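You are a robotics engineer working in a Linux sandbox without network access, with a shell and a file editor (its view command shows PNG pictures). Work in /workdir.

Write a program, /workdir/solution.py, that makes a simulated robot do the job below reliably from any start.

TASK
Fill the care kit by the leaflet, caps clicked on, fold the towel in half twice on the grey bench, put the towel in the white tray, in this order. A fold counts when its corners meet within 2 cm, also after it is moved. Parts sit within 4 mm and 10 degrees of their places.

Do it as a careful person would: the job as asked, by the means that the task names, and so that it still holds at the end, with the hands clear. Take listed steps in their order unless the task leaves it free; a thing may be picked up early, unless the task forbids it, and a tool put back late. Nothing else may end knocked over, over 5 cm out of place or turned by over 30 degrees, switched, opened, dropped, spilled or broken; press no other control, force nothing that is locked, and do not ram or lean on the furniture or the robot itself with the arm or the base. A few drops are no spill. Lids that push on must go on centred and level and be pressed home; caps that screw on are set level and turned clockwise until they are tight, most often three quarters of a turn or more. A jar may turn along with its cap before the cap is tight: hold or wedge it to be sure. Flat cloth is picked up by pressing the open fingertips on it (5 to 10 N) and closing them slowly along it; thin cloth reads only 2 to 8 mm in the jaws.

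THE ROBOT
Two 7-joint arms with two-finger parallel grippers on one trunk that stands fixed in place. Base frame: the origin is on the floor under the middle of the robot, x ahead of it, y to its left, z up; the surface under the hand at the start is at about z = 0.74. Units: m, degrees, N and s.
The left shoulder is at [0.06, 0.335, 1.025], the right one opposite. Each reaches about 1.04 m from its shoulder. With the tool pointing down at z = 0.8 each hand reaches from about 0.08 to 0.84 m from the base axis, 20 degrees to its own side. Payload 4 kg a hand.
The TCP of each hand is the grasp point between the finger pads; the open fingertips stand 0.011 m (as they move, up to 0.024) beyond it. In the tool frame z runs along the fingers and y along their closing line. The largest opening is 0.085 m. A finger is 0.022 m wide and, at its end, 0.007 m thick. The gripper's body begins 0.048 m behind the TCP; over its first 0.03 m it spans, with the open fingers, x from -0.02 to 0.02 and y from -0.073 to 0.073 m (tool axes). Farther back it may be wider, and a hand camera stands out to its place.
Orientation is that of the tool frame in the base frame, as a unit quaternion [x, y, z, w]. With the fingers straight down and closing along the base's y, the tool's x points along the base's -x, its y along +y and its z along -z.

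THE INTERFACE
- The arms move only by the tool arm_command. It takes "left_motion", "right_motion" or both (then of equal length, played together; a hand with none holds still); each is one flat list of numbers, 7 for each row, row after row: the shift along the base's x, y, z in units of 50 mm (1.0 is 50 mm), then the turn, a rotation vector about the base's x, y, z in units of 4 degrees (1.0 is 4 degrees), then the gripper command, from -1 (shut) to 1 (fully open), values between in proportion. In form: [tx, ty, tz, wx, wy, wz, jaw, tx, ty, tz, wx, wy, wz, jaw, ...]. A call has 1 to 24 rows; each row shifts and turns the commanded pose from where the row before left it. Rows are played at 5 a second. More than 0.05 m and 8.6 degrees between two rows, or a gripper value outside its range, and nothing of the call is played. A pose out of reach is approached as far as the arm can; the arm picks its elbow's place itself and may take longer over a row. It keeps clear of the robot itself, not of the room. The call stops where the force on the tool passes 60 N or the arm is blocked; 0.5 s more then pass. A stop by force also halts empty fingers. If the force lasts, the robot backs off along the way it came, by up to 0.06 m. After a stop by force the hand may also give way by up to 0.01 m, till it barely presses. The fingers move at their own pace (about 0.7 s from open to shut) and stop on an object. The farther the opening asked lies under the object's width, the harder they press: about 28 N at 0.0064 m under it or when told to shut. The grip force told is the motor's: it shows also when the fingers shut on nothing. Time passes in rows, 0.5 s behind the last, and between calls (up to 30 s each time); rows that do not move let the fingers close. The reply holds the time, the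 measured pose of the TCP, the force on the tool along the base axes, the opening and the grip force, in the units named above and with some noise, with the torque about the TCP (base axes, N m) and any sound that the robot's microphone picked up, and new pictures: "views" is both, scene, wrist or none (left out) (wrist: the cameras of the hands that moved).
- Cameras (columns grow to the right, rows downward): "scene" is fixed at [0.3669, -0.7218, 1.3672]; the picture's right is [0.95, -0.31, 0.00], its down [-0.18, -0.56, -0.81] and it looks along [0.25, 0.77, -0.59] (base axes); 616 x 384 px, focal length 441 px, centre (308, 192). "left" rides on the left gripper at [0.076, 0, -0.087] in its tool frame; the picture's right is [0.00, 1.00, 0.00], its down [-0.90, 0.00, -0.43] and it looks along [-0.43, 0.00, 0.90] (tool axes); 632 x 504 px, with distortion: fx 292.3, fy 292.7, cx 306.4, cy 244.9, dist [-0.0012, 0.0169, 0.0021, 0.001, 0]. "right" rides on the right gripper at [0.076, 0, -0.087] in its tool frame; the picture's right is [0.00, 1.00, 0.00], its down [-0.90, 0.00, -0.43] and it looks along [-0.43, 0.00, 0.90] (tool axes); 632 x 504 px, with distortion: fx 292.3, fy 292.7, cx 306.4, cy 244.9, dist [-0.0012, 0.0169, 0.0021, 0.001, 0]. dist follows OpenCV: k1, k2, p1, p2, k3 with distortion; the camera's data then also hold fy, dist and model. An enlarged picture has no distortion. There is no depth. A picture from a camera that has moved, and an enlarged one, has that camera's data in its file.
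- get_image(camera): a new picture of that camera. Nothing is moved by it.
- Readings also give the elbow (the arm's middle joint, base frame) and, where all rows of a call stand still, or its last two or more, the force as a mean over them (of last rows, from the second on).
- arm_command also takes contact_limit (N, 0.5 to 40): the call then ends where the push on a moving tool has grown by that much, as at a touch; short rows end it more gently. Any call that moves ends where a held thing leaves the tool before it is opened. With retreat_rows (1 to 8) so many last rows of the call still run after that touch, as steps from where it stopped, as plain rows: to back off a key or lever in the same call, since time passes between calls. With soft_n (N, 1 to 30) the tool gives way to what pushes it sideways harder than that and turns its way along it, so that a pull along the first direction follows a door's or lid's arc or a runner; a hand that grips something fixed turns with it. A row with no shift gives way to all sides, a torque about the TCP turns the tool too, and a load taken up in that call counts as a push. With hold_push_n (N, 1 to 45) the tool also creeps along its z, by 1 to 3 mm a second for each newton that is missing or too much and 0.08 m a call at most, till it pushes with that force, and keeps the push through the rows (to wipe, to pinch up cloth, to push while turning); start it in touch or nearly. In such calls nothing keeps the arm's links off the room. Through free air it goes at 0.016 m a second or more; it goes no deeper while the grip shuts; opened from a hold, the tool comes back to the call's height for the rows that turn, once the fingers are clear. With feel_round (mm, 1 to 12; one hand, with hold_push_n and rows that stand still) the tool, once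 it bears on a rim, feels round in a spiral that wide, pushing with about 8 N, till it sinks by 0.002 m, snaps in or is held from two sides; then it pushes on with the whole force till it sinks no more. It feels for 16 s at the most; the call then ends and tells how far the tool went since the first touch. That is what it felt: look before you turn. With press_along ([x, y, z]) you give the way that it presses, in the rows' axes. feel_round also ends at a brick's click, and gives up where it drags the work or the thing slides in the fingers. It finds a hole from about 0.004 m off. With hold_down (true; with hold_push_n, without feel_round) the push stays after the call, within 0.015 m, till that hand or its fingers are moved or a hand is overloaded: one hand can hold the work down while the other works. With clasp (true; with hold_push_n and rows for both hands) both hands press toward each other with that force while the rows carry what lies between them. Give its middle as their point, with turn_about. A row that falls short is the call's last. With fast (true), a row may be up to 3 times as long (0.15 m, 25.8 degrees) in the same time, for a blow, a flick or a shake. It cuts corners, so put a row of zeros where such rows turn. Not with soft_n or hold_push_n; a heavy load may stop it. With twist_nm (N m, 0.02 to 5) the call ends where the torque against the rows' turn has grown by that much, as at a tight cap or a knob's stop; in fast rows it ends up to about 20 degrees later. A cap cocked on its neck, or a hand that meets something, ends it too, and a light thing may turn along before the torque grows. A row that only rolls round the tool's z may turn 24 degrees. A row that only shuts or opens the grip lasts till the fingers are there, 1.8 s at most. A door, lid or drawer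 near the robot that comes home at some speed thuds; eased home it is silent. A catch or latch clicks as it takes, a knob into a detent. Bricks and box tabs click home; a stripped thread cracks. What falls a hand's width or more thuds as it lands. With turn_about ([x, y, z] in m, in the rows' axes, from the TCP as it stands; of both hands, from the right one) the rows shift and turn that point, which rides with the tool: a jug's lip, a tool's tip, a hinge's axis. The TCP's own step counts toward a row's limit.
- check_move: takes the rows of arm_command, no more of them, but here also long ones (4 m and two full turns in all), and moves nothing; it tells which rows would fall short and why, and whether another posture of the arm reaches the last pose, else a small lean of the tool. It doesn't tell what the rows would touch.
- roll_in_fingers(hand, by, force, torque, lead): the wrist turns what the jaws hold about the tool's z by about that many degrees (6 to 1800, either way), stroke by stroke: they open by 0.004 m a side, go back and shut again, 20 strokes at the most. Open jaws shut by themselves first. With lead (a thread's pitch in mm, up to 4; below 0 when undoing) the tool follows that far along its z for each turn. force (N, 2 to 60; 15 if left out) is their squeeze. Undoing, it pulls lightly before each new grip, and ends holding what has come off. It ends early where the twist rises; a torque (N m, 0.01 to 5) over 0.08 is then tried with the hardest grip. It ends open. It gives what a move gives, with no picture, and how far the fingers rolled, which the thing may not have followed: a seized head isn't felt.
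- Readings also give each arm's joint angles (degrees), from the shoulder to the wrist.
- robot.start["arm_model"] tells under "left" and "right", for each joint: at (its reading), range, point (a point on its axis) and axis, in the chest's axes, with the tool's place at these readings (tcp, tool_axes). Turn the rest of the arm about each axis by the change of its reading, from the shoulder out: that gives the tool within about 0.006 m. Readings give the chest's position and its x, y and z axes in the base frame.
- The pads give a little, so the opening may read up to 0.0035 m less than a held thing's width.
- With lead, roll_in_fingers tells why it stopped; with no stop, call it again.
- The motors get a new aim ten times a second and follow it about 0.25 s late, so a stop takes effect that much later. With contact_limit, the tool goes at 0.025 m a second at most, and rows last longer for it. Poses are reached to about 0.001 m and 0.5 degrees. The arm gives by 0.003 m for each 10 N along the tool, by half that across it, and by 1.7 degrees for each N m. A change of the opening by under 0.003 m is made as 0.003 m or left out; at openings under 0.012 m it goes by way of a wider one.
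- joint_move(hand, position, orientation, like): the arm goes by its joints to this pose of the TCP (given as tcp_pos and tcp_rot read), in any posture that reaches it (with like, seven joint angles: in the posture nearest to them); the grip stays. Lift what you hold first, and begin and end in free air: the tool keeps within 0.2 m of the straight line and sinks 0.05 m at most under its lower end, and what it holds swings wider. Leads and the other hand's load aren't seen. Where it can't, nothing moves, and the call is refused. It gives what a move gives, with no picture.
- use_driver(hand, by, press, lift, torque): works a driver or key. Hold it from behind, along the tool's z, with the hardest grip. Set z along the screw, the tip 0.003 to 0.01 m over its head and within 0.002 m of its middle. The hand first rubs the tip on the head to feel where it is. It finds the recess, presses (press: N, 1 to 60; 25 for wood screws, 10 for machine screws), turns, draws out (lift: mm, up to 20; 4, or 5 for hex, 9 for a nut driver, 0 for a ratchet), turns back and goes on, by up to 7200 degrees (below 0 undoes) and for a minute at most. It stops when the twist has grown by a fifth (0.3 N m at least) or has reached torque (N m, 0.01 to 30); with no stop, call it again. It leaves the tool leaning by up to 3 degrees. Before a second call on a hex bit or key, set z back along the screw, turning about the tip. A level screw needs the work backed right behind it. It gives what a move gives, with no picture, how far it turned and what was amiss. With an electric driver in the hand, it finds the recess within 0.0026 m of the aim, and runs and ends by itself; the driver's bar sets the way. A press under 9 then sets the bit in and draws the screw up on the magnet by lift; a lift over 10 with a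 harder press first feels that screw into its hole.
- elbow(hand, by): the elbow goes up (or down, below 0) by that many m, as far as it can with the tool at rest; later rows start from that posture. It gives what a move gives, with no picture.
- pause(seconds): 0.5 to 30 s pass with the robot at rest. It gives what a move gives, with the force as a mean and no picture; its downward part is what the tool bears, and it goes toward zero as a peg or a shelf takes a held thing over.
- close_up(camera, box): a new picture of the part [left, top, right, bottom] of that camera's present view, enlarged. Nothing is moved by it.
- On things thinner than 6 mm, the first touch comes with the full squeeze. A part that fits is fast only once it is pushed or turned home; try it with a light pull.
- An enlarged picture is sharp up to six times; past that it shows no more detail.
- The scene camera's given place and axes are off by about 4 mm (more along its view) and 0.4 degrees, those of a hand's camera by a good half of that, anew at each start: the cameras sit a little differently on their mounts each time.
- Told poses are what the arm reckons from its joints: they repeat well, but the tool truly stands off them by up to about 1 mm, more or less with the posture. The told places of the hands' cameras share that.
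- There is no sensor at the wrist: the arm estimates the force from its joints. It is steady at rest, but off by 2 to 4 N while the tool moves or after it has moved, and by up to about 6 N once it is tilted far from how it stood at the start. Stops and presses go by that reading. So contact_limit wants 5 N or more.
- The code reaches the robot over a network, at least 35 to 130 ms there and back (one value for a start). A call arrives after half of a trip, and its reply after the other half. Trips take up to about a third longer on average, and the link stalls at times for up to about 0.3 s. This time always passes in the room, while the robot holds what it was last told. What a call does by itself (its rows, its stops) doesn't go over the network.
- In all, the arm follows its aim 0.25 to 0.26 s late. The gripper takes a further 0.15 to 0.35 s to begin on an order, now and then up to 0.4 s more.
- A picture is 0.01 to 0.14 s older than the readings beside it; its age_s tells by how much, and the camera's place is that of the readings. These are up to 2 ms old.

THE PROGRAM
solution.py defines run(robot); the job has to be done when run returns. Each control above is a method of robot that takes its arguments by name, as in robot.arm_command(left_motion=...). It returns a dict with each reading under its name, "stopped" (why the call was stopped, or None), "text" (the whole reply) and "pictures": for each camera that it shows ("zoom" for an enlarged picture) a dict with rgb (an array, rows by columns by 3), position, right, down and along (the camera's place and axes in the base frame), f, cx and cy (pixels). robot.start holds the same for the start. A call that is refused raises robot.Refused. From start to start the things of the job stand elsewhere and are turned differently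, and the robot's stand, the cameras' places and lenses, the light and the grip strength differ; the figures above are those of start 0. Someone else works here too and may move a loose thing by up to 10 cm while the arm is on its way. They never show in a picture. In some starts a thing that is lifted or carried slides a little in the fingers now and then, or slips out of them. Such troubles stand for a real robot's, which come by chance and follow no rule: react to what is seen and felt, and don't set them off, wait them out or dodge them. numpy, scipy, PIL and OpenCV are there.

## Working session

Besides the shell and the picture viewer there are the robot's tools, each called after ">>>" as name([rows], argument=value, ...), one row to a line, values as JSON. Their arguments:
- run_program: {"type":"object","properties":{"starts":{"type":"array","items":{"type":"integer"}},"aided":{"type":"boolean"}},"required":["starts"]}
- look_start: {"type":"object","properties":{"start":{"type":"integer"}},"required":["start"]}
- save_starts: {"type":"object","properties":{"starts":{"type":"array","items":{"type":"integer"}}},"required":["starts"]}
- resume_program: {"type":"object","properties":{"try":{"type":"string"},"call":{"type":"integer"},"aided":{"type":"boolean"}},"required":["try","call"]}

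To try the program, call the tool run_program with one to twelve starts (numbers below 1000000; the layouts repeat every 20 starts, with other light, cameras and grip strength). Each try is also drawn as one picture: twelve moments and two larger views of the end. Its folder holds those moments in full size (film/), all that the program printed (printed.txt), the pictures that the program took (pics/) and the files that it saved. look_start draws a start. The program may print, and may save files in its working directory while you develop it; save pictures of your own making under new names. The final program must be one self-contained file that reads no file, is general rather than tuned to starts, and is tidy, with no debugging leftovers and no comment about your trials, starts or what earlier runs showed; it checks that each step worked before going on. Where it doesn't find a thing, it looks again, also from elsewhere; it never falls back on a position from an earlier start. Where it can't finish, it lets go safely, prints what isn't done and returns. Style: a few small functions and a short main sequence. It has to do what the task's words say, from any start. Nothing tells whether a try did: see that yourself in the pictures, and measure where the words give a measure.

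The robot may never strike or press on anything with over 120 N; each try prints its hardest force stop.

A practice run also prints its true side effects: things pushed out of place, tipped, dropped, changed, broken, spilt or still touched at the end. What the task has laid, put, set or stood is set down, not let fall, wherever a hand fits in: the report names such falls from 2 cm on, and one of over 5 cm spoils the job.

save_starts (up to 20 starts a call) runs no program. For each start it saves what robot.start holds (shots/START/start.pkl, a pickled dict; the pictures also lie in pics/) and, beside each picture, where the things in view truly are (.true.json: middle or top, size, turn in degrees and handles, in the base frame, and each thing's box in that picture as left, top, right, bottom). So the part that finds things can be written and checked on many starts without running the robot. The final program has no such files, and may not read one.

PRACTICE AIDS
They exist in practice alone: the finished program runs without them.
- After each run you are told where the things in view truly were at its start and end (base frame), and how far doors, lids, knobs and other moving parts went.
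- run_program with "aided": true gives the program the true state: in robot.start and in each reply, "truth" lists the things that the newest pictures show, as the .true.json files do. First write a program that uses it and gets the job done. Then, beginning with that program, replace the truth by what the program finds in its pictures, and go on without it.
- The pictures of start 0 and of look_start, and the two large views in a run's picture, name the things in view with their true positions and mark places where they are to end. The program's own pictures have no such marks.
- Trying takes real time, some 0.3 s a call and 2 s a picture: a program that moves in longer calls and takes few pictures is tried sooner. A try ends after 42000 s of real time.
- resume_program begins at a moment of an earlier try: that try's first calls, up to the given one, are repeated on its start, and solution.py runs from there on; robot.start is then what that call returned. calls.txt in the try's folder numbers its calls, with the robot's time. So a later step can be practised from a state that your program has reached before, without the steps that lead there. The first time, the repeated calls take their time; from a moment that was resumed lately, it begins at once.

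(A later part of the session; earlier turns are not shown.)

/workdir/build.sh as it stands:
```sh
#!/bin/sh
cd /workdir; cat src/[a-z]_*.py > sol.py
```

```bash
cd /workdir; cat src/d_fold.py
```

```text
class Pinches:
    """Both hands upright on a line of the towel. The line's angle is the bearing from the right hand to the left."""
    length, widest = TOWEL_SIDE - BITE, 0.4

    def __init__(self, centre, angle, span, end_centre):
        self.span, self.turn, self.room = span, {}, 0.155
        for hand in HANDS:
            ends = [(a, easy_yaw(hand, self.point(hand, c, a))) for c, a in ((centre, angle), (end_centre, 90))]
            twist = {turn: max(abs(a + turn - easy) for a, easy in ends) for turn in range(-360, 541, 180)}
            outward = [turn for turn in twist if (turn % 360 == 180) == (hand == "left") and twist[turn] < 140]
            turn = min(outward or twist, key=twist.get)
            self.turn[hand] = min([turn + skew for skew in (0, 15, -15, 30, -30, 45, -45)], key=lambda t: max(
                18, np.linalg.norm(level_pose(hand, self.point(hand, centre, angle), 0.0, angle + t, BITE)[4:6])))
            self.room = self.room if outward else 0.22

    def point(self, hand, centre, angle):
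        return centre + SIDE[hand] * self.span / 2 * heading(angle)

    def poses(self, centre, angle, up, opening=0.0, tilt=(0.0, 0.0)):
        """The hands lean apart as they need room."""
        apart = np.clip((self.room - self.span) * 160, 0, 18)
        return {h: level_pose(h, self.point(h, centre, angle), up, angle + turn, opening,
                              tilt - SIDE[h] * apart * heading(angle + turn) * np.sign(heading(turn)[0]))
                for h, turn in self.turn.items()}

    def hanging(self, x, y, up):
        return self.poses(np.array([x, y - 0.4 * max(0.26 - self.span, 0.0)]), 90, up, tilt=X * np.clip((x - 0.26) * 200, -20, 0))


class Faces:
    """Both hands on the corners of an edge, which they hold from the sides by its faces."""
    length, widest = TOWEL_SIDE - AHEAD, TOWEL_SIDE - 2 * DEPTH + 0.016

    def __init__(self, span):
        self.span = min(span, TOWEL_SIDE - 2 * DEPTH - 0.012)

    def poses(self, centre, angle, up, turned):
        """The hands roll, so that the towel leaves them ahead (turned 0), downward (1) or backward (2)."""
        tilt = TILT + np.interp(turned, [0.0, 1.0, 1.5], [0, 10, -5])
        return {h: easy_face_pose(h, centre + SIDE[h] * self.span / 2 * heading(angle), up, angle - 90, tilt, 80 * turned, 8 * turned)
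                for h in HANDS}

    def hanging(self, x, y, up):
        return self.poses(np.array([x, y]), 90, up, 1.0)

    def flat(self, centre):
        return self.poses(centre + 0.118 * X, 90, 0.018, 1.4)


def drawn_back(p, way, rise, upright):
    """The leant hand with its fingertips drawn back level and raised, and leant less by upright degrees."""
    new = np.r_[p[:4], p[4:6] - upright * unit(p[4:6]), p[6]]
    return changed(new, fingertip(p) + at_height(-way * unit(p[4:6]), rise) - fingertip(new))


def laying_way(centre, angle, swerve, tilts):
    """Poses of the right hand, which holds the folded towel by its corners, from over the tray's empty part till it lies there.
    The towel is drawn out along its diagonal, far enough to leave no pleat, and swerves to pass clear of the parts in the foam."""
    end, draw = from_frame(np.r_[centre, angle], [-0.058, -0.047]), 0.182 * heading(angle + 45 + swerve)
    return [easy_face_pose("right", end + along * draw, 0.018 + 0.146 * rise, angle + 45 * turned, np.interp(turned, [0, 1], tilts), 90 * turned)
            for along, rise, turned in LAY]


class Towel:
    """Spreads, folds and stows the towel. The corners that the heap is pinched by stay creased; creased points to their side."""

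    def __init__(self, arms):
        self.arms = arms
        self.front = self.left = self.spot = None
        self.creased = np.zeros(2)
        self.flat = self.missed = self.snagged = False

    # ------------------------------------------------------------ looking

    def view(self, target, distance, yaw, lean=9.0, off_axis=16.5, outward=None, **others):
        """The left hand's picture of a place on the bench."""
        p = within_reach("left", view_pose(at_height(target, BENCH_Z), distance, yaw, lean, off_axis), outward)
        self.arms.move({"left": p, **others}, step=0.05, rest=1, views="wrist")
        return self.arms.seen("left")

    def survey_bench(self):
        """Measure the bench's front and left edges, and the left camera's mounting."""
        for target, yaw in (((0.42, 0.28), 270), ((0.35, 0.25), 180), ((0.45, 0.1), 270), ((0.45, 0.45), 270)):
            pictures = [self.view(target, 0.52, yaw)]
            guess = find_bench(pictures[0])
            if guess is None:
                continue
            pictures += [self.view(guess[:2] + place, 0.26, yaw, 0, 20, X)
                         for place, yaw in (((0.14, -0.05), 270), ((0.07, -0.1), 180), ((0.14, -0.06), 90))]
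            corner, mount, share = fit_edges(bench_edges, [dict(p, rgb=p["rgb"][..., 2:].repeat(3, axis=2)) for p in pictures],
                                             guess, np.zeros(6), 0.012)
            print("bench", corner.round(4).tolist(), (mount * 1000).round(1), round(share, 2))
            if share > 0.6:
                self.arms.mount["left"] = mount
                self.front, self.left = from_frame(corner, [0.0, -0.15])[0], from_frame(corner, [0.12, 0.0])[1]
                self.spot = np.array([np.clip(0.36, self.front + 0.035, self.front + 0.085) + TOWEL_SIDE / 2, self.left - 0.17])
                return
        raise Failed("the bench's edges were not found")

    def park(self, y):
        """The right hand's waiting pose. A twisted arm is brought there at once, from far enough back to swing clear of the leaflet."""
        arms, p = self.arms, pose([0.48, y, BENCH_Z + 0.28], 205)
        if arms.twisted("right"):
            here = arms.pose["right"]
            back = changed(here, [min(0.4 - here[0], 0.0), -0.04, 0.0], z=max(here[2], BENCH_Z + 0.23), opening=OPEN)
            arms.go("right", within_reach("right", back), step=0.05)
            arms.untwist("right", p)
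        return p

    def on_bench(self, places):
        return (places[..., 0] > self.front + 0.003) & (places[..., 1] < self.left - 0.003)

    def shape(self, picture, centre, half):
        """Outline and area of the towel round a place. Beyond the bench's edges, the floor is of a warm colour too."""
        plan = Plan(centre, half, 0.001, BENCH_Z + 0.003)
        return outline(plan, plan.draw(picture, warmth(picture)) > np.where(self.on_bench(plan.points), 0.45, 0.85))

    def shape_below(self, place, distance=0.24):
        """The towel's outline and area round a place, seen from straight above."""
        yaw = 90 if self.arms.pose["left"][3] < 150 else 270
        points, area = self.shape(self.view(place, distance, yaw, 0, 20, X), place, 0.17)
        self.note("find")
        if area < 0.002:
            raise Spoilt("the towel is not where it should be")
        return points, area

    def look(self, centre, room=0.0):
        """Outline and area of the towel, seen from above."""
        yaw = min((180, 270), key=lambda y: abs(y - self.arms.pose["left"][3]))
        picture = self.view(centre, 0.45, yaw, right=self.park(min(centre[1] - 0.38, -0.25) - room))
        self.arms.untwist("right")
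        return self.shape(picture, centre, 0.35)

    def locate(self):
        """The towel's outline and area from right above it. It is looked for where it is laid out, then round about."""
        for place in self.spot + [(0.0, -0.02), (0.0, -0.25), (0.2, 0.0), (-0.15, 0.0)]:
            points, area = self.look(place)
            if area > 0.004:
                middle = points.mean(axis=0)
                return self.look(middle) if np.linalg.norm(middle - place) > 0.08 else (points, area)
        raise Failed("the towel was not found on the bench")

    def find(self, corner, reach, layered=False):
        """The corner as it is seen from straight above."""
        points = self.shape_below(corner.point(0.02, 0.02))[0]
        tip = tip_near(points, corner.place, heading(corner.angle - SIDE[corner.hand] * 45), reach)
        if tip is None:
            raise Spoilt("a corner is not where it should be")
        place = outer_corner(points, Corner(corner.hand, tip.place, corner.angle)) if layered else tip.place
        return Corner(corner.hand, place, wrap(bearing(tip.inward) + SIDE[corner.hand] * 45))

    # ------------------------------------------------------------ handling cloth

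    def sweep(self, poses, opening, sides):
        """Work the fingers slowly to an opening while one fingertip of each hand keeps its place."""
        paths, steps = {}, int(max(abs(opening - p[6]) for p in poses.values()) / 0.007) + 1
        for h, p in poses.items():
            gaps = p[6] + np.clip(np.arange(-1, steps + 2) / steps, 0, 1) * (opening - p[6])
            sway = 0.0006 * rotation(p).apply([1.0, 0.0, 0.0])
            paths[h] = [changed(opened(p, gaps[k], sides[h]), sway * (k % 2), opening=gaps[k + 1]) for k in range(steps + 2)]
        if self.arms.play(paths):
            self.arms.move({h: path[-1] for h, path in paths.items()}, rest=2)

    def press(self, poses, force):
        """Set the fingertips down. Returns the poses in which they press with that force."""
        arms = self.arms
        arms.move({h: changed(p, 0.025 * UP) for h, p in poses.items()}, step=0.025, rest=2)
        free = {h: arms.force(h)[2] for h in poses}
        poses = {h: changed(p, -(0.001 + 0.0003 * force) * UP) for h, p in poses.items()}
        arms.move({h: changed(p, 0.012 * UP) for h, p in poses.items()}, poses, step=0.02, rest=2)
        return {h: changed(p, np.clip((arms.force(h)[2] - free[h] - force) * 0.0003, -0.003, 0.006) * UP) for h, p in poses.items()}

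    def glide(self, *goals, speed=0.02, rest=0, **options):
        """Move through the goals with a gentle start and stop, so that the towel does not swing."""
        hands = list(goals[0])
        nodes = np.array([[self.arms.pose[h] for h in hands]] + [[goal[h] for h in hands] for goal in goals])
        spans = np.abs(np.diff(nodes, axis=0))
        cost = np.maximum(np.linalg.norm(spans[..., :3], axis=-1) / speed,
                          (spans[..., 3] + np.linalg.norm(spans[..., 4:6], axis=-1)) / 8).max(axis=1)
        run = np.r_[0, np.cumsum(cost + 1e-6)]
        pace = np.r_[np.convolve(np.ones(int(np.ceil(run[-1]))), np.ones(4) / 4), np.zeros(rest)]
        reached = np.cumsum(pace) / pace.sum() * run[-1]
        return self.arms.play({h: [np.array([np.interp(r, run, column) for column in nodes[:, k].T]) for r in reached]
                               for k, h in enumerate(hands)}, **options)

    def gripping(self, hand):
        return self.arms.pose[hand][6] == 0.0 and self.arms.width(hand) > THICKNESS[1][0]

    def feels(self, hand, layers):
        """Whether what the fingers hold is as thick as so many layers."""
        return THICKNESS[layers][0] < self.arms.width(hand) < THICKNESS[layers][1]

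    def carry(self, *goals, **options):
        """Glide with the towel in every hand that moves."""
        why = self.glide(*goals, **options)
        if why or not all(map(self.gripping, goals[0])):
            raise Spoilt(why or "the towel is not in the fingers")

    def let_go(self, hands, opening):
        """Open the fingers, draw them back and go up."""
        arms = self.arms
        arms.move({h: changed(arms.pose[h], opening=opening) for h in hands}, rest=1)
        back = {h: within_reach(h, changed(arms.pose[h], -0.05 * rotation(arms.pose[h]).apply(UP))) for h in hands}
        arms.move(back, {h: within_reach(h, changed(p, 0.05 * UP)) for h, p in back.items()}, step=0.025)

    def withdraw(self, uppers, way=0.035, rise=0.003, upright=0.0):
        """Lift the upper fingers, which are on these sides, and draw the lower ones out from under the towel."""
        arms = self.arms
        self.sweep({h: arms.pose[h] for h in uppers}, 0.018, {h: -side for h, side in uppers.items()})
        back = {h: within_reach(h, drawn_back(arms.pose[h], way, rise, upright)) for h in uppers}
        arms.move(back, step=0.012)
        arms.move({h: within_reach(h, changed(p, 0.08 * UP)) for h, p in back.items()}, rest=1)
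        self.note("off")

    def put_down(self):
        """Let go of the towel, in the middle of the free part of the bench if the hands hold it up, and go up."""
        arms = self.arms
        shut = [h for h in HANDS if arms.pose[h][6] == 0.0]
        ends = [fingertip(arms.pose[h]) for h in shut if self.gripping(h)]
        if any(end[2] > BENCH_Z + 0.04 for end in ends):
            middle = np.mean(ends, axis=0)
            shift = at_height(self.spot - middle[:2], 0.0)
            self.glide(*[{h: within_reach(h, changed(arms.pose[h], step)) for h in shut} for step in (
                0.04 * UP, shift - 0.06 * np.r_[X, 0.0] + 0.04 * UP, shift + np.r_[0.06 * X, BENCH_Z + 0.05 - middle[2]])], speed=0.03)
        if shut:
            self.let_go(shut, 0.05)

    def push(self, stops, force):
        """Set the left hand's open fingertips on the towel and take it through the stops, each a dict of poses by hand."""
        arms, start = self.arms, stops[0]["left"]
        arms.go("left", changed(start, 0.1 * UP), step=0.05)
        arms.untwist("left")
        sunk = self.press({"left": start}, force)["left"][:3] - start[:3]
        self.glide(*[dict(stop, left=changed(stop["left"], sunk)) for stop in stops], speed=0.015)
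        arms.go("left", changed(stops[-1]["left"], 0.02 * UP), changed(stops[-1]["left"], 0.08 * UP), step=0.03)
        self.note("slid")

    def at_edge(self, x, out, up, opening, tilt=FLAT):
        """The left hand, held nearly flat, with the end of its lower pad so far out from the bench's left edge."""
        return face_pose("left", np.array([x, self.left + out]), up, 0.0, opening, tilt)

    def take_left(self, place, grip):
        """Wedge the left hand's lower finger under what droops over the left edge beside a corner's place, and shut.
        If what it gets is too thick or too thin, it lets go again. Returns whether it holds."""
        arms, x = self.arms, place[0] + grip.ahead
        clear, wedge = [[self.at_edge(x, out, up, 0.078, tilt) for out, up, tilt in way]
                        for way in (CLEAR_OF_EDGE, WEDGE if place[1] > self.left + 0.022 else SHORT_WEDGE)]
        arms.go("left", *clear, step=0.04)
        arms.go("left", *wedge, step=0.012, rest=1)
        self.note("under")
        self.sweep({"left": arms.pose["left"]}, 0.0, {"left": -1.0})
        arms.go("left", arms.pose["left"], rest=1)
        self.note("gripped")
        if self.feels("left", grip.layers):
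            return True
        self.sweep({"left": arms.pose["left"]}, 0.03, {"left": -1.0})
        arms.go("left", changed(arms.pose["left"], 0.02 * np.r_[Y, 0.0]), *clear[::-1], step=0.025)
        return False

    def pulled_corner(self, end, square):
        """Where a corner lies after it was pulled to a place beyond the left edge, and whether it can be gripped there.
< truncated lines 264-371 >
...      for _, grip in options[:12]:
            centre, angle, span, _ = grip.line()
            hold = Pinches(centre, angle, span, self.spot)
            ok = self.arms.reaches(*self.approach(hold, centre, angle), hold.poses(centre, angle, 0.0, BITE), *self.raised(hold, centre, angle))
            print("option", (centre * 1000).round().tolist(), round(angle), round(span, 3), hold.turn, ok)
            usable += [(grip, hold)] * ok
            if len(usable) > skip:
                break
        if not usable:
            raise Failed("the towel shows no edge that the hands can take")
        return usable[-1]

    def comb(self, hold, flat=False):
        """Pull the hanging towel taut between the hands, and draw it onto the bench over the front edge, if flat then all of it."""
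        arms, y, top = self.arms, self.spot[1], hold.length + 0.047
        self.note("lifted")
        before = hold.span - np.linalg.norm(fingertip(arms.pose["left"]) - fingertip(arms.pose["right"]))
        hold.span = min(hold.span + 0.12, hold.widest)
        arms.move(hold.hanging(self.front + 0.08, y, top), step=0.005, contact_limit=5)
        hold.span = before + np.linalg.norm(fingertip(arms.pose["left"]) - fingertip(arms.pose["right"])) - 0.005
        print("span", round(hold.span, 3))
        self.carry(hold.hanging(self.front + 0.06, y, top))
        end = hold.flat(self.spot) if flat else hold.hanging(self.spot[0] - TOWEL_SIDE / 2 + hold.length - 0.015, y, 0.055)
        self.carry(*[hold.hanging(self.front + x, y, up) for x, up in ((-0.035, top - 0.02), (-0.035, top - 0.11), (0.12, 0.09))], end, rest=1)
        self.note("drawn")

    def lay_out(self, grip, hold):
        """Pinch the towel up by two tips, comb it and let go. The inner fingers keep their place as they shut."""
        arms = self.arms
        above, near = self.approach(hold, *grip.line()[:2])
        arms.move(above, step=0.05)
        for hand in HANDS:
            arms.untwist(hand)
        arms.move(near, step=0.05, rest=2, views="wrist")
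        grip.ends = {h: t.quality > 0.1 and tip_near(self.shape(arms.seen(h), t.place, 0.16)[0], t.place, t.inward, 0.015) or t
                     for h, t in grip.ends.items()}
        centre, angle, hold.span, inward = grip.line()
        poses = self.press(hold.poses(centre, angle, PLY / 2, BITE, inward * np.degrees(PLY / BITE)), PRESS)
        self.note("pressed")
        self.sweep(poses, 0.0, {h: np.round(rotation(p).apply([0.0, 1.0, 0.0])[:2] @ inward * 0.7) for h, p in poses.items()})
        self.note("shut")
        hold.span -= 0.008
        self.carry(hold.poses(centre + inward * BITE / 2, angle, 0.04), speed=0.02)
        self.carry(*self.raised(hold, centre, angle), speed=0.04)
        self.creased = np.array([-inward, heading(angle)]) @ self.creased if self.creased.any() else X
        self.flat = self.snagged = False
        self.comb(hold)
        self.glide(hold.hanging(arms.pose["left"][0] + 0.02, self.spot[1], 0.005), rest=1)
        self.let_go(HANDS, 0.06)

    def spread(self):
        """Lay the towel out till its near corners are clean, and anew if the left hand got no grip on it. Returns them."""
        best, stalled, combed = 0.0, 0, False
        for _ in range(10):
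            points, area = self.locate()
            self.note(f"look area {area:.4f}")
            best, stalled = max(best, area), 0 if area > best + 0.003 or area > 0.078 else stalled + 1
            found = [t for t in tips(points) if self.on_bench(t.place)]
            print([((t.place * 1000).round().tolist(), round(t.angle), round(float(t.quality), 2)) for t in found if t.angle < 125])
            corners = near_corners(points, area)
            if corners and not self.snagged:
                return corners
            try:
                self.lay_out(*self.choose_grip(ranked(points, found, combed, self.creased), stalled // 2 % 2))
                combed = True
            except Spoilt as trouble:
                print("SPOILT", trouble)
                self.put_down()
                combed = False
        raise Failed("the towel could not be spread out")

    # ------------------------------------------------------------ folding

    def take_edge(self, left, right):
        """Take the near corners by their faces, the right one first, and lift the towel.
        If the left hand gets no grip, the right one draws the towel back from the edge."""
        arms, grip = self.arms, CREASED if self.creased @ (X - Y) < -0.5 else CLEAN
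        self.take_right(self.find(right, 0.03))
        self.note("right off")
        back = changed(arms.pose["right"], -0.01 * UP)
        try:
            next(place for place in self.pulls(self.find(left, 0.1), grip) if self.take_left(place, grip))
        except Spoilt:
            self.carry({"right": back}, rest=1)
            self.withdraw({"right": -1.0})
            raise
        self.note("left off")
        ends = [fingertip(arms.pose[h])[:2] for h in HANDS]
        hold = Faces(np.linalg.norm(ends[0] - ends[1]))
        centre, angle, top = np.mean(ends, axis=0), bearing(ends[0] - ends[1]), np.array([self.front + 0.08, self.spot[1]])
        self.carry({h: changed(arms.pose[h], 0.015 * UP) for h in HANDS}, hold.poses(centre, angle, 0.04, 0.0))
        self.note("held")
        self.carry(*[hold.poses(centre + share * (top - centre), angle + share * (90 - angle), up, turned)
                     for share, up, turned in ((0.3, 0.16, 0.8), (1.0, hold.length + 0.047, 1.0))], speed=0.04)
        return hold

    def draw_out(self):
        """Bring the towel to lie flat with its far edge in the hands. Each pass swaps the near and the far edge;
        creased corners must be in the hands in the last one, so that they end up inside."""
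        for _ in range(6):
            hold = self.take_edge(*self.spread())
            last = self.flat and self.creased[0] < 0.4
            self.creased, self.flat = self.creased * [-1, 1], True
            self.comb(hold, flat=not last)
            if last:
                return hold
            self.withdraw(SIDE)
        raise Spoilt("the towel does not stay flat")

    def first_fold(self, hold):
        """Lay the far edge, which the hands hold, onto the near one. If its corners are not clean, it is laid back.
        The hands stop short by what the corners creep on when they are let go."""
        arms, radius = self.arms, TOWEL_SIDE / 2 - AHEAD
        near = {h: fingertip(arms.pose[h])[:2] + (0.045 - hold.length) * X + SIDE[h] * 0.02 * Y for h in HANDS}
        uneven = (hold.span + 0.005 + 2 * DEPTH - TOWEL_SIDE) / 2

        def arc(turn):
            left, right = [near[h] + turn / 180 * creep * X for h, creep in zip(HANDS, CREEP)]
            along, ahead = unit(left - right), AHEAD + radius * (1 + heading(turn)[0])
            return hold.poses((left + right) / 2 - ahead * across(along) + (uneven + CREEP_ASIDE) * along, bearing(along),
                              0.011 + 0.7 * radius * heading(turn)[1], np.interp(turn, [8, 45, 75, 170], [1.5, 1.0, 1.0, 0.0]))

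        for turns, reach in (((45, 60, 75, 90, 105), 0.09), ((120, 140), 0.04)):
            self.carry(*map(arc, turns), rest=1, views="wrist")
            self.note("arc")
            seen = {h: outermost(self.shape(arms.seen(h), near[h], 0.16)[0], Corner(h, near[h], 0.0), reach) for h in HANDS}
            near = {h: place for h, (place, _) in seen.items()}
            self.note("near", seen)
        if max(gap for _, gap in seen.values()) > 0.013 or not 0.272 < np.linalg.norm(near["left"] - near["right"]) < 0.31 \
                or abs(uneven) > 0.008:
            self.carry(*map(arc, (120, 90, 60, 45)), hold.flat(self.spot), speed=0.03, rest=1)
            self.withdraw(SIDE)
            raise Spoilt("the corners are not clean")
        self.carry(arc(155), arc(168), arc(180), speed=0.012, rest=1)
        self.note("landed")
        self.withdraw(SIDE)

    def second_fold(self):
        """Pull the left end over the bench's edge, grip it and peel it over onto the right end. Returns the corners there.
        It goes beyond them by what it creeps back later."""
        points, area = self.look(self.spot - 0.075 * X, 0.3)
        self.note("FOLD1")
        if not neat(points, area, TOWEL_SIDE):
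            raise Spoilt("the first fold is askew")
        corners = quad(points)
        angle = bearing(corners[0] - corners[1]) - 90
        left = Corner("left", self.find(Corner("left", corners[0], angle), 0.03).place, angle)
        for end in self.pulls(left, STRIP):
            near = self.find(Corner("right", end - 0.285 * Y, 0.0), 0.05, layered=True).place
            self.note("stack", near)
            if self.take_left(end, STRIP):
                break
        self.note("left off")
        start, corners = fingertip(self.arms.pose["left"])[:2], Corner("right", near, bearing(end - near) - 90)
        goal = corners.point(start[0] - end[0] - 0.002, end[1] - start[1] - 0.01)
        way = [{"left": face_pose("left", start + share * (goal - start), up, share * corners.angle, 0.0, tilt)} for share, up, tilt in PEEL]
        self.carry(*way[:-4])
        self.carry(*way[-4:], speed=0.015, rest=1)
        self.note("over")
        self.withdraw({"left": -1.0})
        return corners

    # ------------------------------------------------------------ stowing

    def check_folded(self, corners):
        """Look whether the towel is a neat square. Returns its corners as they are seen."""
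        points, area = self.shape_below(corners.point(0.075, 0.075), 0.3)
        self.note("FOLD2")
        tip = tip_near(points, corners.place, heading(corners.angle + 45), 0.04)
        if not neat(points, area, TOWEL_SIDE / 2) or tip is None:
            raise Spoilt("the second fold is askew")
        return Corner("right", tip.place, (cv2.minAreaRect((points * 1000).astype(np.float32))[2] + 45) % 90 - 45)

    def pat(self, corners):
        """Press the folded towel's corners together with the shut fingertips."""
        self.push([{"left": level_pose("left", corners.point(0.018, 0.014), 4 * PLY, self.arms.pose["left"][3])}], 6.0)

    def pick_folded(self, corners):
        """Turn the folded towel's open side out over the left edge, and take it with the left hand. Returns the corners' place."""
        return next(place for place in self.pulls(Corner("left", corners.place, corners.angle + 90), SQUARE) if self.take_left(place, SQUARE))

    def hand_over(self, place):
        """Lift the folded towel, whose corners lie at a place beside the left hand's fingers, and pass them to the right hand.
        Till that has them, the gripped edge is kept level, or the layers would part; then the corners are turned up.
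        The right fingers slide up to the corners nearly shut, which straightens them."""
        arms = self.arms
        self.note("left off")
        start, top = fingertip(arms.pose["left"])[:2], np.array([max(0.4, self.front + 0.12), self.left - 0.22])
        self.carry(*[{"left": face_pose("left", start + share * (top - start), up, 0.0, 0.0, tilt, roll)} for share, up, tilt, roll in LIFT],
                   speed=0.025, rest=2)

        def both(turn, further):
            left, right = [face_pose(h, top, LIFT[-1][1] + turn / 900, 0.0, 0.0, tilt, 90) for h, tilt in zip(HANDS, (LIFT[-1][2] + turn, 88 - turn))]
            tips = fingertip(left) + rotation(left).apply([place[0] - start[0], 0.0, start[1] - place[1]])
            return {"left": left, "right": changed(right, tips + rotation(right).apply([STACK_GRIP[0] + further, 0.0, STACK_GRIP[1]]) - fingertip(right))}

        for further in (0.0, 0.008):
            grip = both(0, further)["right"]
            before, below = [changed(grip, rotation(grip).apply([0.028, 0.0, z]), opening=0.07) for z in (-0.07, 0.0)]
            arms.go("right", before, step=0.05)
            self.note("offered")
            arms.go("right", below, step=0.02, rest=1)
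            arms.go("right", changed(below, opening=0.016), rest=1)
            arms.go("right", changed(grip, opening=0.016), step=0.01, rest=1)
            self.note("combed")
            arms.go("right", grip, rest=1)
            self.note("right off")
            if self.feels("right", 4):
                self.carry(*[both(turn, further) for turn in (11, 22, 33, 43)])
                self.note("both")
                self.let_go(["left"], 0.03)
                arms.go("left", changed(arms.pose["left"], 0.12 * np.r_[Y, 0.0]))
                self.note("passed")
                return
            self.let_go(["right"], 0.07)
        raise Spoilt("the right hand did not get all layers")

    def choose_way(self, tray):
        """The easiest way into the tray's empty part. The right hand keeps off the foam's side, and if it can off the leaflet's;
        leant too far, it would touch the rim."""
        centre = from_frame(tray, POCKET)
        easy, ways = easy_yaw("right", centre), []
        for side, tilts in itertools.product(SWERVE, LAY_TILTS):
            angle = easy - 157 + wrap(tray[2] + side - easy + 157)
            way = laying_way(centre, angle, SWERVE[side], tilts)
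            strain = max(abs(stretch("right", p) - 0.48) for p in way) + max(abs(p[3] - easy) for p in way) / 1500
            lean = max(np.linalg.norm(p[4:6]) for p in way)
            ways.append((strain + 0.15 * max(heading(angle)[1], 0.0) + 0.03 * max(lean - 50, 0.0) - sum(tilts) / 200, way))
        for _, way in sorted(ways, key=lambda option: option[0]):
            if self.arms.reaches(*[{"right": p} for p in (*way, drawn_back(way[-1], *OUT_OF_TRAY))]):
                print("way", round(way[-1][3] - 180), np.round([np.linalg.norm(p[4:6]) for p in way]).tolist())
                return [{"right": p} for p in way]
        raise Spoilt("the tray is out of reach")

    def lay_in(self, tray):
        """Lay the towel that hangs in the right hand into the tray."""
        way = self.choose_way(tray)
        self.carry(way[0], speed=0.03, rest=2)
        self.note("overtray")
        self.carry(*way[1:], speed=0.018, rest=1)
        self.note("laid")
        self.withdraw({"right": -1.0}, *OUT_OF_TRAY)

    def check_stowed(self, tray):
        """Look whether the towel lies in the tray's empty part as a neat square."""
        arms, centre = self.arms, from_frame(tray, POCKET)
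        arms.go("right", within_reach("right", changed(arms.pose["right"], z=BENCH_Z + 0.17)))
        view = view_pose(at_height(centre, BENCH_Z), 0.3, arms.pose["right"][3], 0, 20)
        arms.go("right", within_reach("right", view), rest=1, views="wrist")
        points, area = self.shape(arms.seen("right"), centre, 0.14)
        self.note("END")
        if not neat(points, area, TOWEL_SIDE / 2) or np.abs(to_frame(tray, points) - POCKET).max() > 0.112:
            raise Failed("the towel does not lie neatly in the tray")
```

```bash
cd /workdir; sed -n 262,373p src/d_fold.py; cat src/e_main.py
```

```text
    def pulled_corner(self, end, square):
        """Where a corner lies after it was pulled to a place beyond the left edge, and whether it can be gripped there.
        What droops is out of sight. The folded towel is measured by its inner side, for it slides off if it is pulled too far."""
        ahead, aim = end.place
        points = self.shape_below(end.point(0.02, 0.075 if square else 0.035), 0.3 if square else 0.24)[0]
        x = points[np.abs(points[:, 1] - self.left + 0.012) < 0.012, 0].min(initial=9.0) - (aim - self.left + 0.024) * heading(end.angle)[1]
        x = min(x, max(ahead, x - 0.012))
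        beside = points[np.abs(points[:, 0] - x - 0.035) < 0.035, 1]
        y = beside.min(initial=9.0) + TOWEL_SIDE / 2 + 0.007 if square else beside.max(initial=-9.0)
        print("   edge", round(x - ahead, 3), "overhang", round(y - self.left, 3), round(beside.max(initial=-9.0) - self.left, 3))
        if abs(y - self.left) > 0.08 or abs(x - ahead) > 0.05:
            raise Spoilt("the towel's corner did not come along")
        if square and -0.01 < y - aim < 0.008:
            return np.array([x, (y + aim) / 2 - 0.002]), True
        if not square and self.left + 0.003 < y < aim + 0.013:
            return np.array([x, aim]), True
        return np.array([x, y + 0.004]), False

    def pulls(self, corner, grip):
        """Pull a corner out over the bench's left edge and yield its place, for each try at a grip.
        A right hand that holds the towel follows, with more slack each time."""
        farthest = SHOULDER["left"][0] + np.sqrt(0.634 ** 2 - (self.left + 0.05) ** 2) - grip.ahead
        ahead = min(max(corner.place[0], 0.31, self.front + 0.05), farthest)
        for out, apart in zip(grip.overhangs, (0.262, 0.238, 0.22)):
            end = Corner("left", np.array([ahead, self.left + out]), grip.angle)
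            stops = [{"left": pad_pose(c, grip.layers)} for c in (corner, end)]
            if self.gripping("right"):
                stops[0]["right"], stops[1]["right"] = self.arms.pose["right"], easy_face_pose("right", end.point(AHEAD, apart), 0.022, 0.0)
            self.push(stops, 6.0)
            place, ready = self.pulled_corner(end, grip is SQUARE)
            if ready:
                yield place
            corner = Corner("left", place, grip.angle)
        self.snagged = True
        raise Spoilt("the left hand did not get the towel's edge")

    def hanging_tip(self, views, place):
        """The corner that hangs free near a place, as the right hand sees it from these views, or None."""
        arms, pictures, pixels = self.arms, [], []
        for view in views:
            arms.go("right", view, step=0.025, rest=2, views="wrist")
            self.note("flank")
            wide = arms.seen("right")
            pictures.append(arms.close_up("right", wide, place, 0.07))
            mask = warmth(pictures[-1], bench_colour(wide)) > np.where(self.on_bench(sight_ends(pictures[-1])), 0.61, 0.85)
            pixels.append(lowest_point(pictures[-1], mask, place, 0.062))
        if any(pixel is None for pixel in pixels):
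            return None
        tip, miss = triangulate(pictures, pixels, place)
        print("   flank", ((tip - place) * 1000).round().tolist(), round(miss * 1000, 1))
        self.note("tip", tip)
        return tip if miss < 0.004 and np.linalg.norm(tip - place) < 0.055 and tip[2] > BENCH_Z + 0.01 else None

    def take_right(self, corner):
        """The left hand pinches the right side edge up, and the right hand shuts on the corner that then hangs free.
        Its far finger keeps short of the cloth beyond the pinch. If that fails, the edge is set down again;
        the next try leaves a flap of another length."""
        arms, yaw = self.arms, 270 + corner.angle
        flap = FLAPS["missed" if self.missed else "creased" if self.creased @ (X + Y) < -0.5 else "clean"]
        pinch = touch_pose(corner.point(flap + BITE / 2, 0.028), PLY, yaw, (0.0, 0.0), BITE)
        lifted = touch_pose(corner.point(flap - 0.005, 0.028), 0.06 + flap / 2, yaw, -35 * heading(corner.angle + 90), 0.0)

        def round_tip(tip, *shifts):
            def poses(back):
                p = face_pose("right", tip, 0.0, corner.angle, 0.0, 55, np.interp(tip[2] - lifted[2], [-0.04, -0.015], [-65, -10]), back)
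                return [changed(p, tip + rotation(p).apply(np.add([AHEAD, 0.0, DEPTH], shift)) - fingertip(p), opening=0.07) for shift in shifts]
            return eased("right", poses)

        low = at_height(corner.point(flap - 0.04, -0.017), BENCH_Z + 0.035)
        wait, = round_tip(low, (0.03, 0.0, -0.13))
        arms.move({"left": changed(pinch, 0.08 * UP), "right": wait}, step=0.05)
        self.sweep(self.press({"left": pinch}, PRESS), 0.0, {"left": -1.0})
        pinched = arms.pose["left"]
        self.carry({"left": lifted})
        for aside in (0.0, 0.016, -0.016):
            tip = self.hanging_tip(round_tip(low, *[(-0.015, aside + y, -0.09) for y in (0.027, -0.027)]), low + [-0.005, -0.003, 0.033])
            if tip is None:
                continue
            narrower = np.clip((tip - fingertip(lifted)) @ rotation(wait).apply([0.0, 1.0, 0.0]) + 0.005, 0.0, 0.02)
            before, grip = [changed(p, opening=p[6] - narrower) for p in round_tip(tip, *[(0.0, -narrower / 2, z) for z in (-0.05, 0.0)])]
            arms.go("right", before, grip, step=0.015, rest=1, contact_limit=15)
            arms.go("right", changed(grip, opening=0.0), rest=1)
            self.note("rightgrip")
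            if self.feels("right", 1):
                self.missed = False
                self.let_go(["left"], 0.04)
                return self.carry({"right": easy_face_pose("right", corner.point(AHEAD - 0.01, DEPTH + 0.01), 0.022, corner.angle)})
            arms.go("right", grip, before, step=0.025)
        self.missed = not self.missed
        arms.go("right", wait, step=0.025)
        self.carry({"left": changed(pinched, 0.012 * UP)})
        raise Spoilt("the right hand did not get the corner")

    # ------------------------------------------------------------ spreading

    def raised(self, hold, centre, angle):
        """The way up from two pinches to where the towel hangs free."""
        top = np.array([self.front + 0.08, self.spot[1]])
        return [hold.poses(centre + share * (top - centre), angle + share * (90 - angle), up)
                for share, up in ((0.3, 0.16), (0.65, 0.26))] + [hold.hanging(*top, hold.length + 0.047)]

    def approach(self, hold, centre, angle):
        """The way to just above two pinches."""
        poses = hold.poses(centre, angle, 0.1, BITE)
        return {h: within_reach(h, changed(p, at_height(0.03 * SIDE[h] * heading(angle), 0.08))) for h, p in poses.items()}, poses

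    def choose_grip(self, options, skip):
        """The best pair of tips that the hands can take and lay out, after skipping so many."""
        usable = []
        for _, grip in options[:12]:
            centre, angle, span, _ = grip.line()
            hold = Pinches(centre, angle, span, self.spot)


# ---------------------------------------------------------------- the job

def fold_and_stow(towel, kit, undone):
    """Fold the towel twice and lay it in the tray. What goes wrong is put down and begun anew."""
    towel.survey_bench()
    for _ in range(4):
        undone[:] = STEPS[1:]
        try:
            towel.first_fold(towel.draw_out())
            corners = towel.check_folded(towel.second_fold())
            towel.pat(corners)
            undone.pop(0)
            tray = kit.locate_tray()
            towel.hand_over(towel.pick_folded(corners))
            towel.lay_in(tray)
            towel.check_stowed(tray)
            return undone.clear()
        except Spoilt as trouble:
            print("Beginning anew:", trouble)
            towel.put_down()
    raise Failed("the towel went wrong again and again")


def run(robot):
    arms = Arms(robot)
    kit, towel, undone = Kit(arms), Towel(arms), list(STEPS)
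    try:
        kit.fill()
        undone.pop(0)
        fold_and_stow(towel, kit, undone)
    except (Failed, robot.Refused) as why:
        print(f"Not done: {', '.join(undone)} ({why}).")
        (kit if STEPS[0] in undone else towel).put_down()
```

```bash
cd /workdir; cat t73.py; cat t78.py; cat t77.py; tail -30 ends.py; cat mont.py; ls -d runs/08[5-7]* 2>/dev/null | head -40; ls
```

```text
import sys, json, glob, numpy as np
from PIL import Image
import sol
from sol import *
def pic(run,n):
    d=json.load(open(f'runs/{run}/pics/{n}.json')); d={k:(np.array(v) if isinstance(v,list) else v) for k,v in d.items()}
    d['rgb']=np.array(Image.open(f'runs/{run}/pics/{n}.png').convert('RGB')); return d
if __name__=='__main__':
    run='086_start517'
    part=PART['brush']
    foot0=np.array([0.508,-0.268,HOLE_Z])
    for n in [69,71,73,74,77,78,90,131,136,137,140,142,144,145,147,148,149,150,151,154,156,158,159,160,162,163,164,165,208,210,212,213,214,217,218]:
        p=pic(run,f'{n:03d}_right')
        if not in_view(p,project(p,foot0+0.03*UP)): continue
        foot,edges=fit_part(part,p,foot0)
        like=likeness(part,p,foot[None])[0][0]
        px=project(p,foot0+np.array([[0,0,0.028],[0,0,0.057]]))
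        b=balanced(p,blur=0.6)
        print(n,((foot-foot0)*1000).round(1),'edges',round(float(edges),2),'like',round(float(like),2),'top',sample(b,px[None])[0][1].round(2), {c:round(float(sample(p['maps'][c],px[None])[0][1]),2) for c in('black','white')})
from t73 import *
import dev, cv2
sol.print=lambda *a:None
run,lay=sys.argv[1],int(sys.argv[1][-3:])%20
T=Towel(None); T.front=dev.BENCH[lay][0]-0.396; T.left=dev.BENCH[lay][1]+0.6425
print(dev.BENCH[lay],T.front,T.left)
tiles=[]
for n in sys.argv[2:]:
    p=pic(run,n+'_left'); c=np.array([T.front+0.21,T.left-0.19])
    pts,area=T.shape(p,c,0.35)
    found=[t for t in tips(pts) if T.on_bench(t.place)]
    plan=Plan(c,0.26,0.0013,BENCH_Z+0.003)
    im=np.clip(plan.draw(p,p['rgb'].astype(np.float32)),0,255).astype(np.uint8)[:,:,::-1].copy()
    ix=lambda q:tuple(int(v) for v in plan.index(q)[::-1])
    ops=ranked(pts,found,True,np.zeros(2))
    print(n,round(area,4),[(round(w,2),(g.line()[0]*1000).round().tolist(),round(g.line()[1]),round(g.line()[2],3)) for w,g in ops[:4]])
    for k,(w,g) in list(enumerate(ops[:3]))[::-1]:
        a,b=[t.place+0.026*t.inward for t in g.ends.values()]
        col=[(0,255,0),(255,0,0),(0,0,0)][k]; cv2.line(im,ix(a),ix(b),col,2); cv2.circle(im,ix(a),5,col,-1)
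    im=im[::-1,::-1].copy(); cv2.putText(im,n,(4,16),0,0.55,(255,0,0),2); tiles.append(im)
while len(tiles)%4: tiles.append(tiles[0]*0)
cv2.imwrite('viz/a.png',np.vstack([np.hstack(tiles[i:i+4]) for i in range(0,len(tiles),4)]))
"""END corners in the towel's frame, relative to the bottom corner (3); + is inward"""
import numpy as np,itertools,sys
exec(open('t72.py').read().split('for s,c in')[0])
M={515:(0.515,-0.279),516:(0.501,-0.219),518:(0.516,-0.309),519:(0.454,-0.419),520:(0.585,-0.155),521:(0.533,-0.44),522:(0.566,-0.257),523:(0.512,-0.473),524:(0.439,-0.39),525:(0.465,-0.424)}
try: exec(open('ends.py').read())
except FileNotFoundError: pass
R=[]
for s,c in E.items():
    if len(sys.argv)>1 and s<int(sys.argv[1]): continue
    c=np.array(c)*1000; d=c[:,:2].mean(0)-np.array(M[s])*1000
    a=np.radians(-135)-np.arctan2(d[1],d[0]); Q=np.array([[np.cos(a),-np.sin(a)],[np.sin(a),np.cos(a)]])
    b=c[:,2].argmin(); l=(c[:,:2]-c[:,:2].mean(0))@Q.T
    sp=max(np.linalg.norm(p-q) for p,q in itertools.combinations(c,2))
    print(s,'L%2d'%(s%20),'spread %4.1f'%sp,'bottom',b,' '.join('%d:(%3d,%3d,%2d)'%(k,*l[k].round(),c[k,2]-745) for k in (3,0,1,2)),'diag',round(np.linalg.norm(d)))
    if b==3: R.append(l[[3,0,1,2]])
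R=np.array(R); print('mean',R.mean(0).round(1).tolist()); print('sd',R.std(0).round(1).tolist())
E.update({526:[[0.466, -0.323, 0.747], [0.462, -0.323, 0.754], [0.455, -0.32, 0.757], [0.463, -0.325, 0.745]],
527:[[0.772, -0.385, 0.75], [0.784, -0.391, 0.755], [0.78, -0.391, 0.756], [0.773, -0.39, 0.745]],
528:[[0.241, -0.542, 0.747], [0.242, -0.542, 0.749], [0.247, -0.539, 0.751], [0.247, -0.543, 0.745]],
529:[[0.446, -0.054, 0.748], [0.448, -0.055, 0.752], [0.449, -0.056, 0.753], [0.45, -0.06, 0.745]],
530:[[0.28, -0.485, 0.751], [0.282, -0.484, 0.754], [0.285, -0.475, 0.754], [0.279, -0.486, 0.745]],
531:[[0.533, -0.281, 0.745], [0.532, -0.276, 0.745], [0.532, -0.285, 0.749], [0.52, -0.274, 0.7449]],
532:[[0.273, -0.415, 0.745], [0.283, -0.413, 0.755], [0.284, -0.406, 0.752], [0.281, -0.416, 0.7449]],
533:[[0.37, -0.476, 0.749], [0.374, -0.474, 0.758], [0.376, -0.47, 0.751], [0.375, -0.474, 0.745]],
534:[[0.593, -0.17, 0.749], [0.601, -0.168, 0.751], [0.603, -0.168, 0.752], [0.587, -0.162, 0.745]],
536:[[0.411, -0.212, 0.748], [0.406, -0.222, 0.755], [0.407, -0.212, 0.754], [0.41, -0.219, 0.745]],
537:[[0.469, -0.353, 0.751], [0.476, -0.347, 0.764], [0.48, -0.341, 0.764], [0.477, -0.342, 0.745]]})
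M.update({526:(0.545,-0.27),527:(0.695,-0.445),528:(0.329,-0.488),529:(0.53,-0.111),530:(0.373,-0.522),531:(0.442,-0.328),532:(0.347,-0.343),533:(0.427,-0.394),534:(0.521,-0.232),536:(0.507,-0.22),537:(0.57,-0.363)})
import sys
from PIL import Image, ImageDraw
run, ncols, width = sys.argv[1], int(sys.argv[2]), int(sys.argv[3])
names = sys.argv[4:]
ims = []
for n in names:
    box = None
    if ":" in n:
        n, b = n.split(":"); box = tuple(map(int, b.split(",")))
    r = run
    if "/" in n:
        r, n = n.split("/")
    im = Image.open(f"runs/{r}/pics/{n}.png").convert("RGB")
    if box: im = im.crop(box)
    im = im.resize((width, int(width * im.height / im.width)), Image.LANCZOS)
    ImageDraw.Draw(im).text((4, 4), r[-3:] + " " + n, fill=(255, 255, 0))
    ims.append(im)
h = max(i.height for i in ims)
out = Image.new("RGB", (ncols * width, h * -(-len(ims) // ncols)))
for k, im in enumerate(ims):
    out.paste(im, (k % ncols * width, k // ncols * h))
out.save("viz/a.png")
runs/085_start403
runs/085_start421
runs/085_start422
runs/085_start426
runs/085_start430
runs/085_start431
runs/085_start434
runs/085_start435
runs/085_start436
runs/085_start443
runs/085_start463
runs/085_start503
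runs/086_start514
runs/086_start515
runs/086_start516
runs/086_start517
runs/086_start518
runs/086_start519
runs/086_start520
runs/086_start521
runs/086_start522
runs/086_start523
runs/086_start524
runs/086_start525
runs/087_start526
runs/087_start527
runs/087_start528
runs/087_start529
runs/087_start530
runs/087_start531
runs/087_start532
runs/087_start533
runs/087_start534
runs/087_start535
runs/087_start536
runs/087_start537
__pycache__
build.sh
cal011.pkl
cv.py
dev.py
dr.py
drape.py
ed.py
ends.py
exp_air.py
exp_air2.py
exp_air3.py
exp_face.py
exp_flap.py
exp_fold.py
exp_fold2.py
exp_grip.py
exp_kit1.py
exp_kit2.py
exp_kit20.py
exp_lab.py
exp_lay.py
exp_pat.py
exp_reach.py
exp_reach2.py
exp_reach3.py
exp_reach4.py
exp_rel.py
exp_rel2.py
exp_towel1.py
exp_towel10.py
exp_towel11.py
exp_towel12.py
exp_towel13.py
exp_towel14.py
exp_towel15.py
exp_towel16.py
exp_towel17.py
exp_towel18.py
exp_towel19.py
exp_towel2.py
exp_towel20.py
exp_towel21.py
exp_towel22.py
exp_towel23.py
exp_towel3.py
exp_towel4.py
exp_towel5.py
exp_towel6.py
exp_towel7.py
exp_towel8.py
exp_towel9.py
f2.py
f3.py
fake.py
final.py
final_063.py
final_081.py
final_086.py
final_087.py
flank_set.pkl
flank_set.py
fold1_pics.json
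freeze.sh
j2.py
j3.py
jl.py
js.py
k10.py
k9.py
kd.py
kin.py
kl.py
lg.py
lib0.py
lk.py
lv.py
m1.py
m2.py
m3.py
m4.py
make_final.py
mont.py
old_a_base1.py
old_b_kit1.py
old_c_towel1.py
old_c_towel2.py
old_c_towel3.py
old_c_towel4.py
old_c_towel5.py
old_c_towel6.py
old_c_towel7.py
old_src10
old_src11
old_src12
old_src13
old_src14
old_src15
old_src16
old_src17
old_src18
old_src19
old_src8
old_src9
pe.py
pf.py
pics
pv.py
pv2.py
pv3.py
queue.txt
runs
shots
smoke_towel.py
sol.py
sol_062.py
sol_070.py
sol_077.py
sol_078.py
sol_079.py
sol_080.py
sol_082.py
sol_083.py
sol_084.py
sol_085.py
solution.py
src
src_062
src_063
src_070
src_077
src_078
src_079
src_080
src_081
src_082
src_083
src_083b
src_084
src_085
src_086
src_pre_fallen
start0
states079.pkl
t1.py
t10.py
t11.py
t11b.py
t11h.py
t12.py
t13.py
t14.py
t15.py
t16.py
t17.py
t18.py
t19.py
t2.py
t20.py
t21.py
t22.py
t23.py
t24.py
t25.py
t26.py
t27.py
t28.py
t29.py
t3.py
t30.py
t31.py
t32.py
t33.py
t34.py
t35.py
t36.py
t37.py
t38.py
t39.py
t4.py
t40.py
t41.py
t42.py
t43.py
t44.py
t45.py
t46.py
t47.py
t48.py
t5.py
t50.py
t51.py
t52.py
t53.py
t54.py
t55.py
t56.py
t57.py
t58.py
t59.py
t6.py
t60.py
t61.py
t62.py
t63.py
t64.py
t65.py
t66.py
t67.py
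t68.py
t69.py
t7.py
t70.py
t71.py
t72.py
t73.py
t74.py
t75.py
t76.py
t77.py
t78.py
t79.py
t8.py
t9.py
tl.py
tl2.py
trays.json
truth.py
v1.py
v2.py
v3.py
v5.py
variant.py
viz
vz.py
z1.py
z2.py
```

```bash
cd /workdir; cat make_final.py | head -40; ls fold1_pics.json; head -c 600 fold1_pics.json; echo; cat t79.py; tail -40 runs/087_start535/calls.txt | cut -c1-150 | head -10; cat runs/087_start535/printed.txt
```

```text
"""sol.py without the development lines -> final.py"""
import re, subprocess, ast, sys
subprocess.run('./build.sh')
s=open('sol.py').read()
s=s.replace('''    def note(self, part, shift):
        pass

''','')
s=s.replace('''            self.checked = self.robot.check_move(**motions)["text"]
            return "short" not in self.checked
''','''            return "short" not in self.robot.check_move(**motions)["text"]
''')
s=s.replace('except self.robot.Refused as why:\n            print("   now refused", why)\n','except self.robot.Refused:\n')
s=s.replace('except Spoilt as trouble:\n                print("SPOILT", trouble)\n','except Spoilt:\n')
keep=('Not done','Beginning anew')
s=''.join(l for l in s.splitlines(True) if not(re.match(r'\s*(print\(|self\.note\()',l) and not any(k in l for k in keep)))
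tree=ast.parse(s)
for f in ast.walk(tree):
    if isinstance(f,ast.FunctionDef):
        st={n.id for n in ast.walk(f) if isinstance(n,ast.Name) and isinstance(n.ctx,ast.Store)}
        ld={n.id for n in ast.walk(f) if isinstance(n,ast.Name) and isinstance(n.ctx,ast.Load)}
        un=(st|{a.arg for a in f.args.args})-ld-{'_','self'}
        if un: print('unused in',f.name,un)
names=[n.name for n in ast.walk(tree) if isinstance(n,(ast.FunctionDef,ast.ClassDef))]+[t.id for n in tree.body if isinstance(n,ast.Assign) for u in n.targets for t in ast.walk(u) if isinstance(t,ast.Name)]
print('never used:',[n for n in names if len(re.findall(r'\b'+n+r'\b',s))<2 and n not in('run','__init__')])
open('final.py','w').write(s); print(len(s.splitlines()),'lines; longest',max(map(len,s.splitlines())))
fold1_pics.json
{"063_start300": ["297_left", "298_left", "305_left", "306_left", "316_left"], "063_start301": ["263_left", "264_left", "271_left", "272_left", "283_left"], "063_start303": ["259_left", "260_left", "267_left", "268_left", "279_left"], "063_start304": ["244_left", "245_left", "252_left", "253_left", "264_left"], "063_start306": ["248_left", "250_left", "256_left", "257_left", "268_left"], "063_start307": ["260_left", "261_left", "268_left", "269_left", "280_left"], "063_start310": ["393_left", "394_left", "401_left", "402_left", "413_left"], "063_start315": ["280_left", "281_left", "289_left", 
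"""every look: accepted near corners, their span, the distance of each from a true corner, and what came next"""
import sys,glob,re,pickle,numpy as np,cv2,dev
from sol import *
import sol; sol.print=lambda *a:None
rows=[]
for d in [d for r in sys.argv[1:] for d in sorted(glob.glob(f'runs/{r}_start*'))]:
    lay=int(d[-3:])%20
    try: L=open(d+'/log.txt').read().split('\n')
    except FileNotFoundError: continue
    T=Towel(None); T.front=dev.BENCH[lay][0]-0.396; T.left=dev.BENCH[lay][1]+0.6425
    looks=[i for i,l in enumerate(L) if l.startswith('look')]
    fs=sorted(glob.glob(d+'/snap_*look.pkl'))
    if len(fs)!=len(looks): continue
    for k,(i,f) in enumerate(zip(looks,fs)):
        s=pickle.load(open(f,'rb'))
        if 'left' not in s['wide']: continue
        c=s['corners']; pts,area=T.shape(s['wide']['left'],c[:,:2].mean(0),0.35)
        if pts is None: continue
        nc=near_corners(pts,area)
        if not nc: continue
        span=np.linalg.norm(nc[0].place-nc[1].place)
        if span>0.272: continue
        off=[np.linalg.norm(c[:,:2]-q.place,axis=1).min() for q in nc]
        seq=''.join('P' if l.startswith('pressed') else 'F' if l.startswith('held') else 'x' if l.startswith(('Beginning','SPOILT')) else '1' if l.startswith('FOLD1') else '' for l in L[i:])
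        rows.append(f"span {span*1000:.0f} area {area:.3f} L{lay:2d} {d[5:8]} {d[-3:]} look {k} off {off[0]*1000:.0f} {off[1]*1000:.0f} then {seq}")
print('\n'.join(sorted(rows)))
443 1040.6 s arm_command
444 1042.3 s arm_command
445 1044.1 s arm_command
446 1045.7 s arm_command
447 1047.2 s arm_command
448 1051.0 s arm_command
449 1052.2 s arm_command
450 1054.1 s arm_command
451 1055.7 s arm_command
452 1057.4 s arm_command
Not done: put the towel in the tray (the towel does not lie neatly in the tray).
```

```bash
cd /workdir; python3 mont.py 087_start535 3 500 444_left 445_left 491_left 229_left 288_left 346_left
```

```text
(no output)
```

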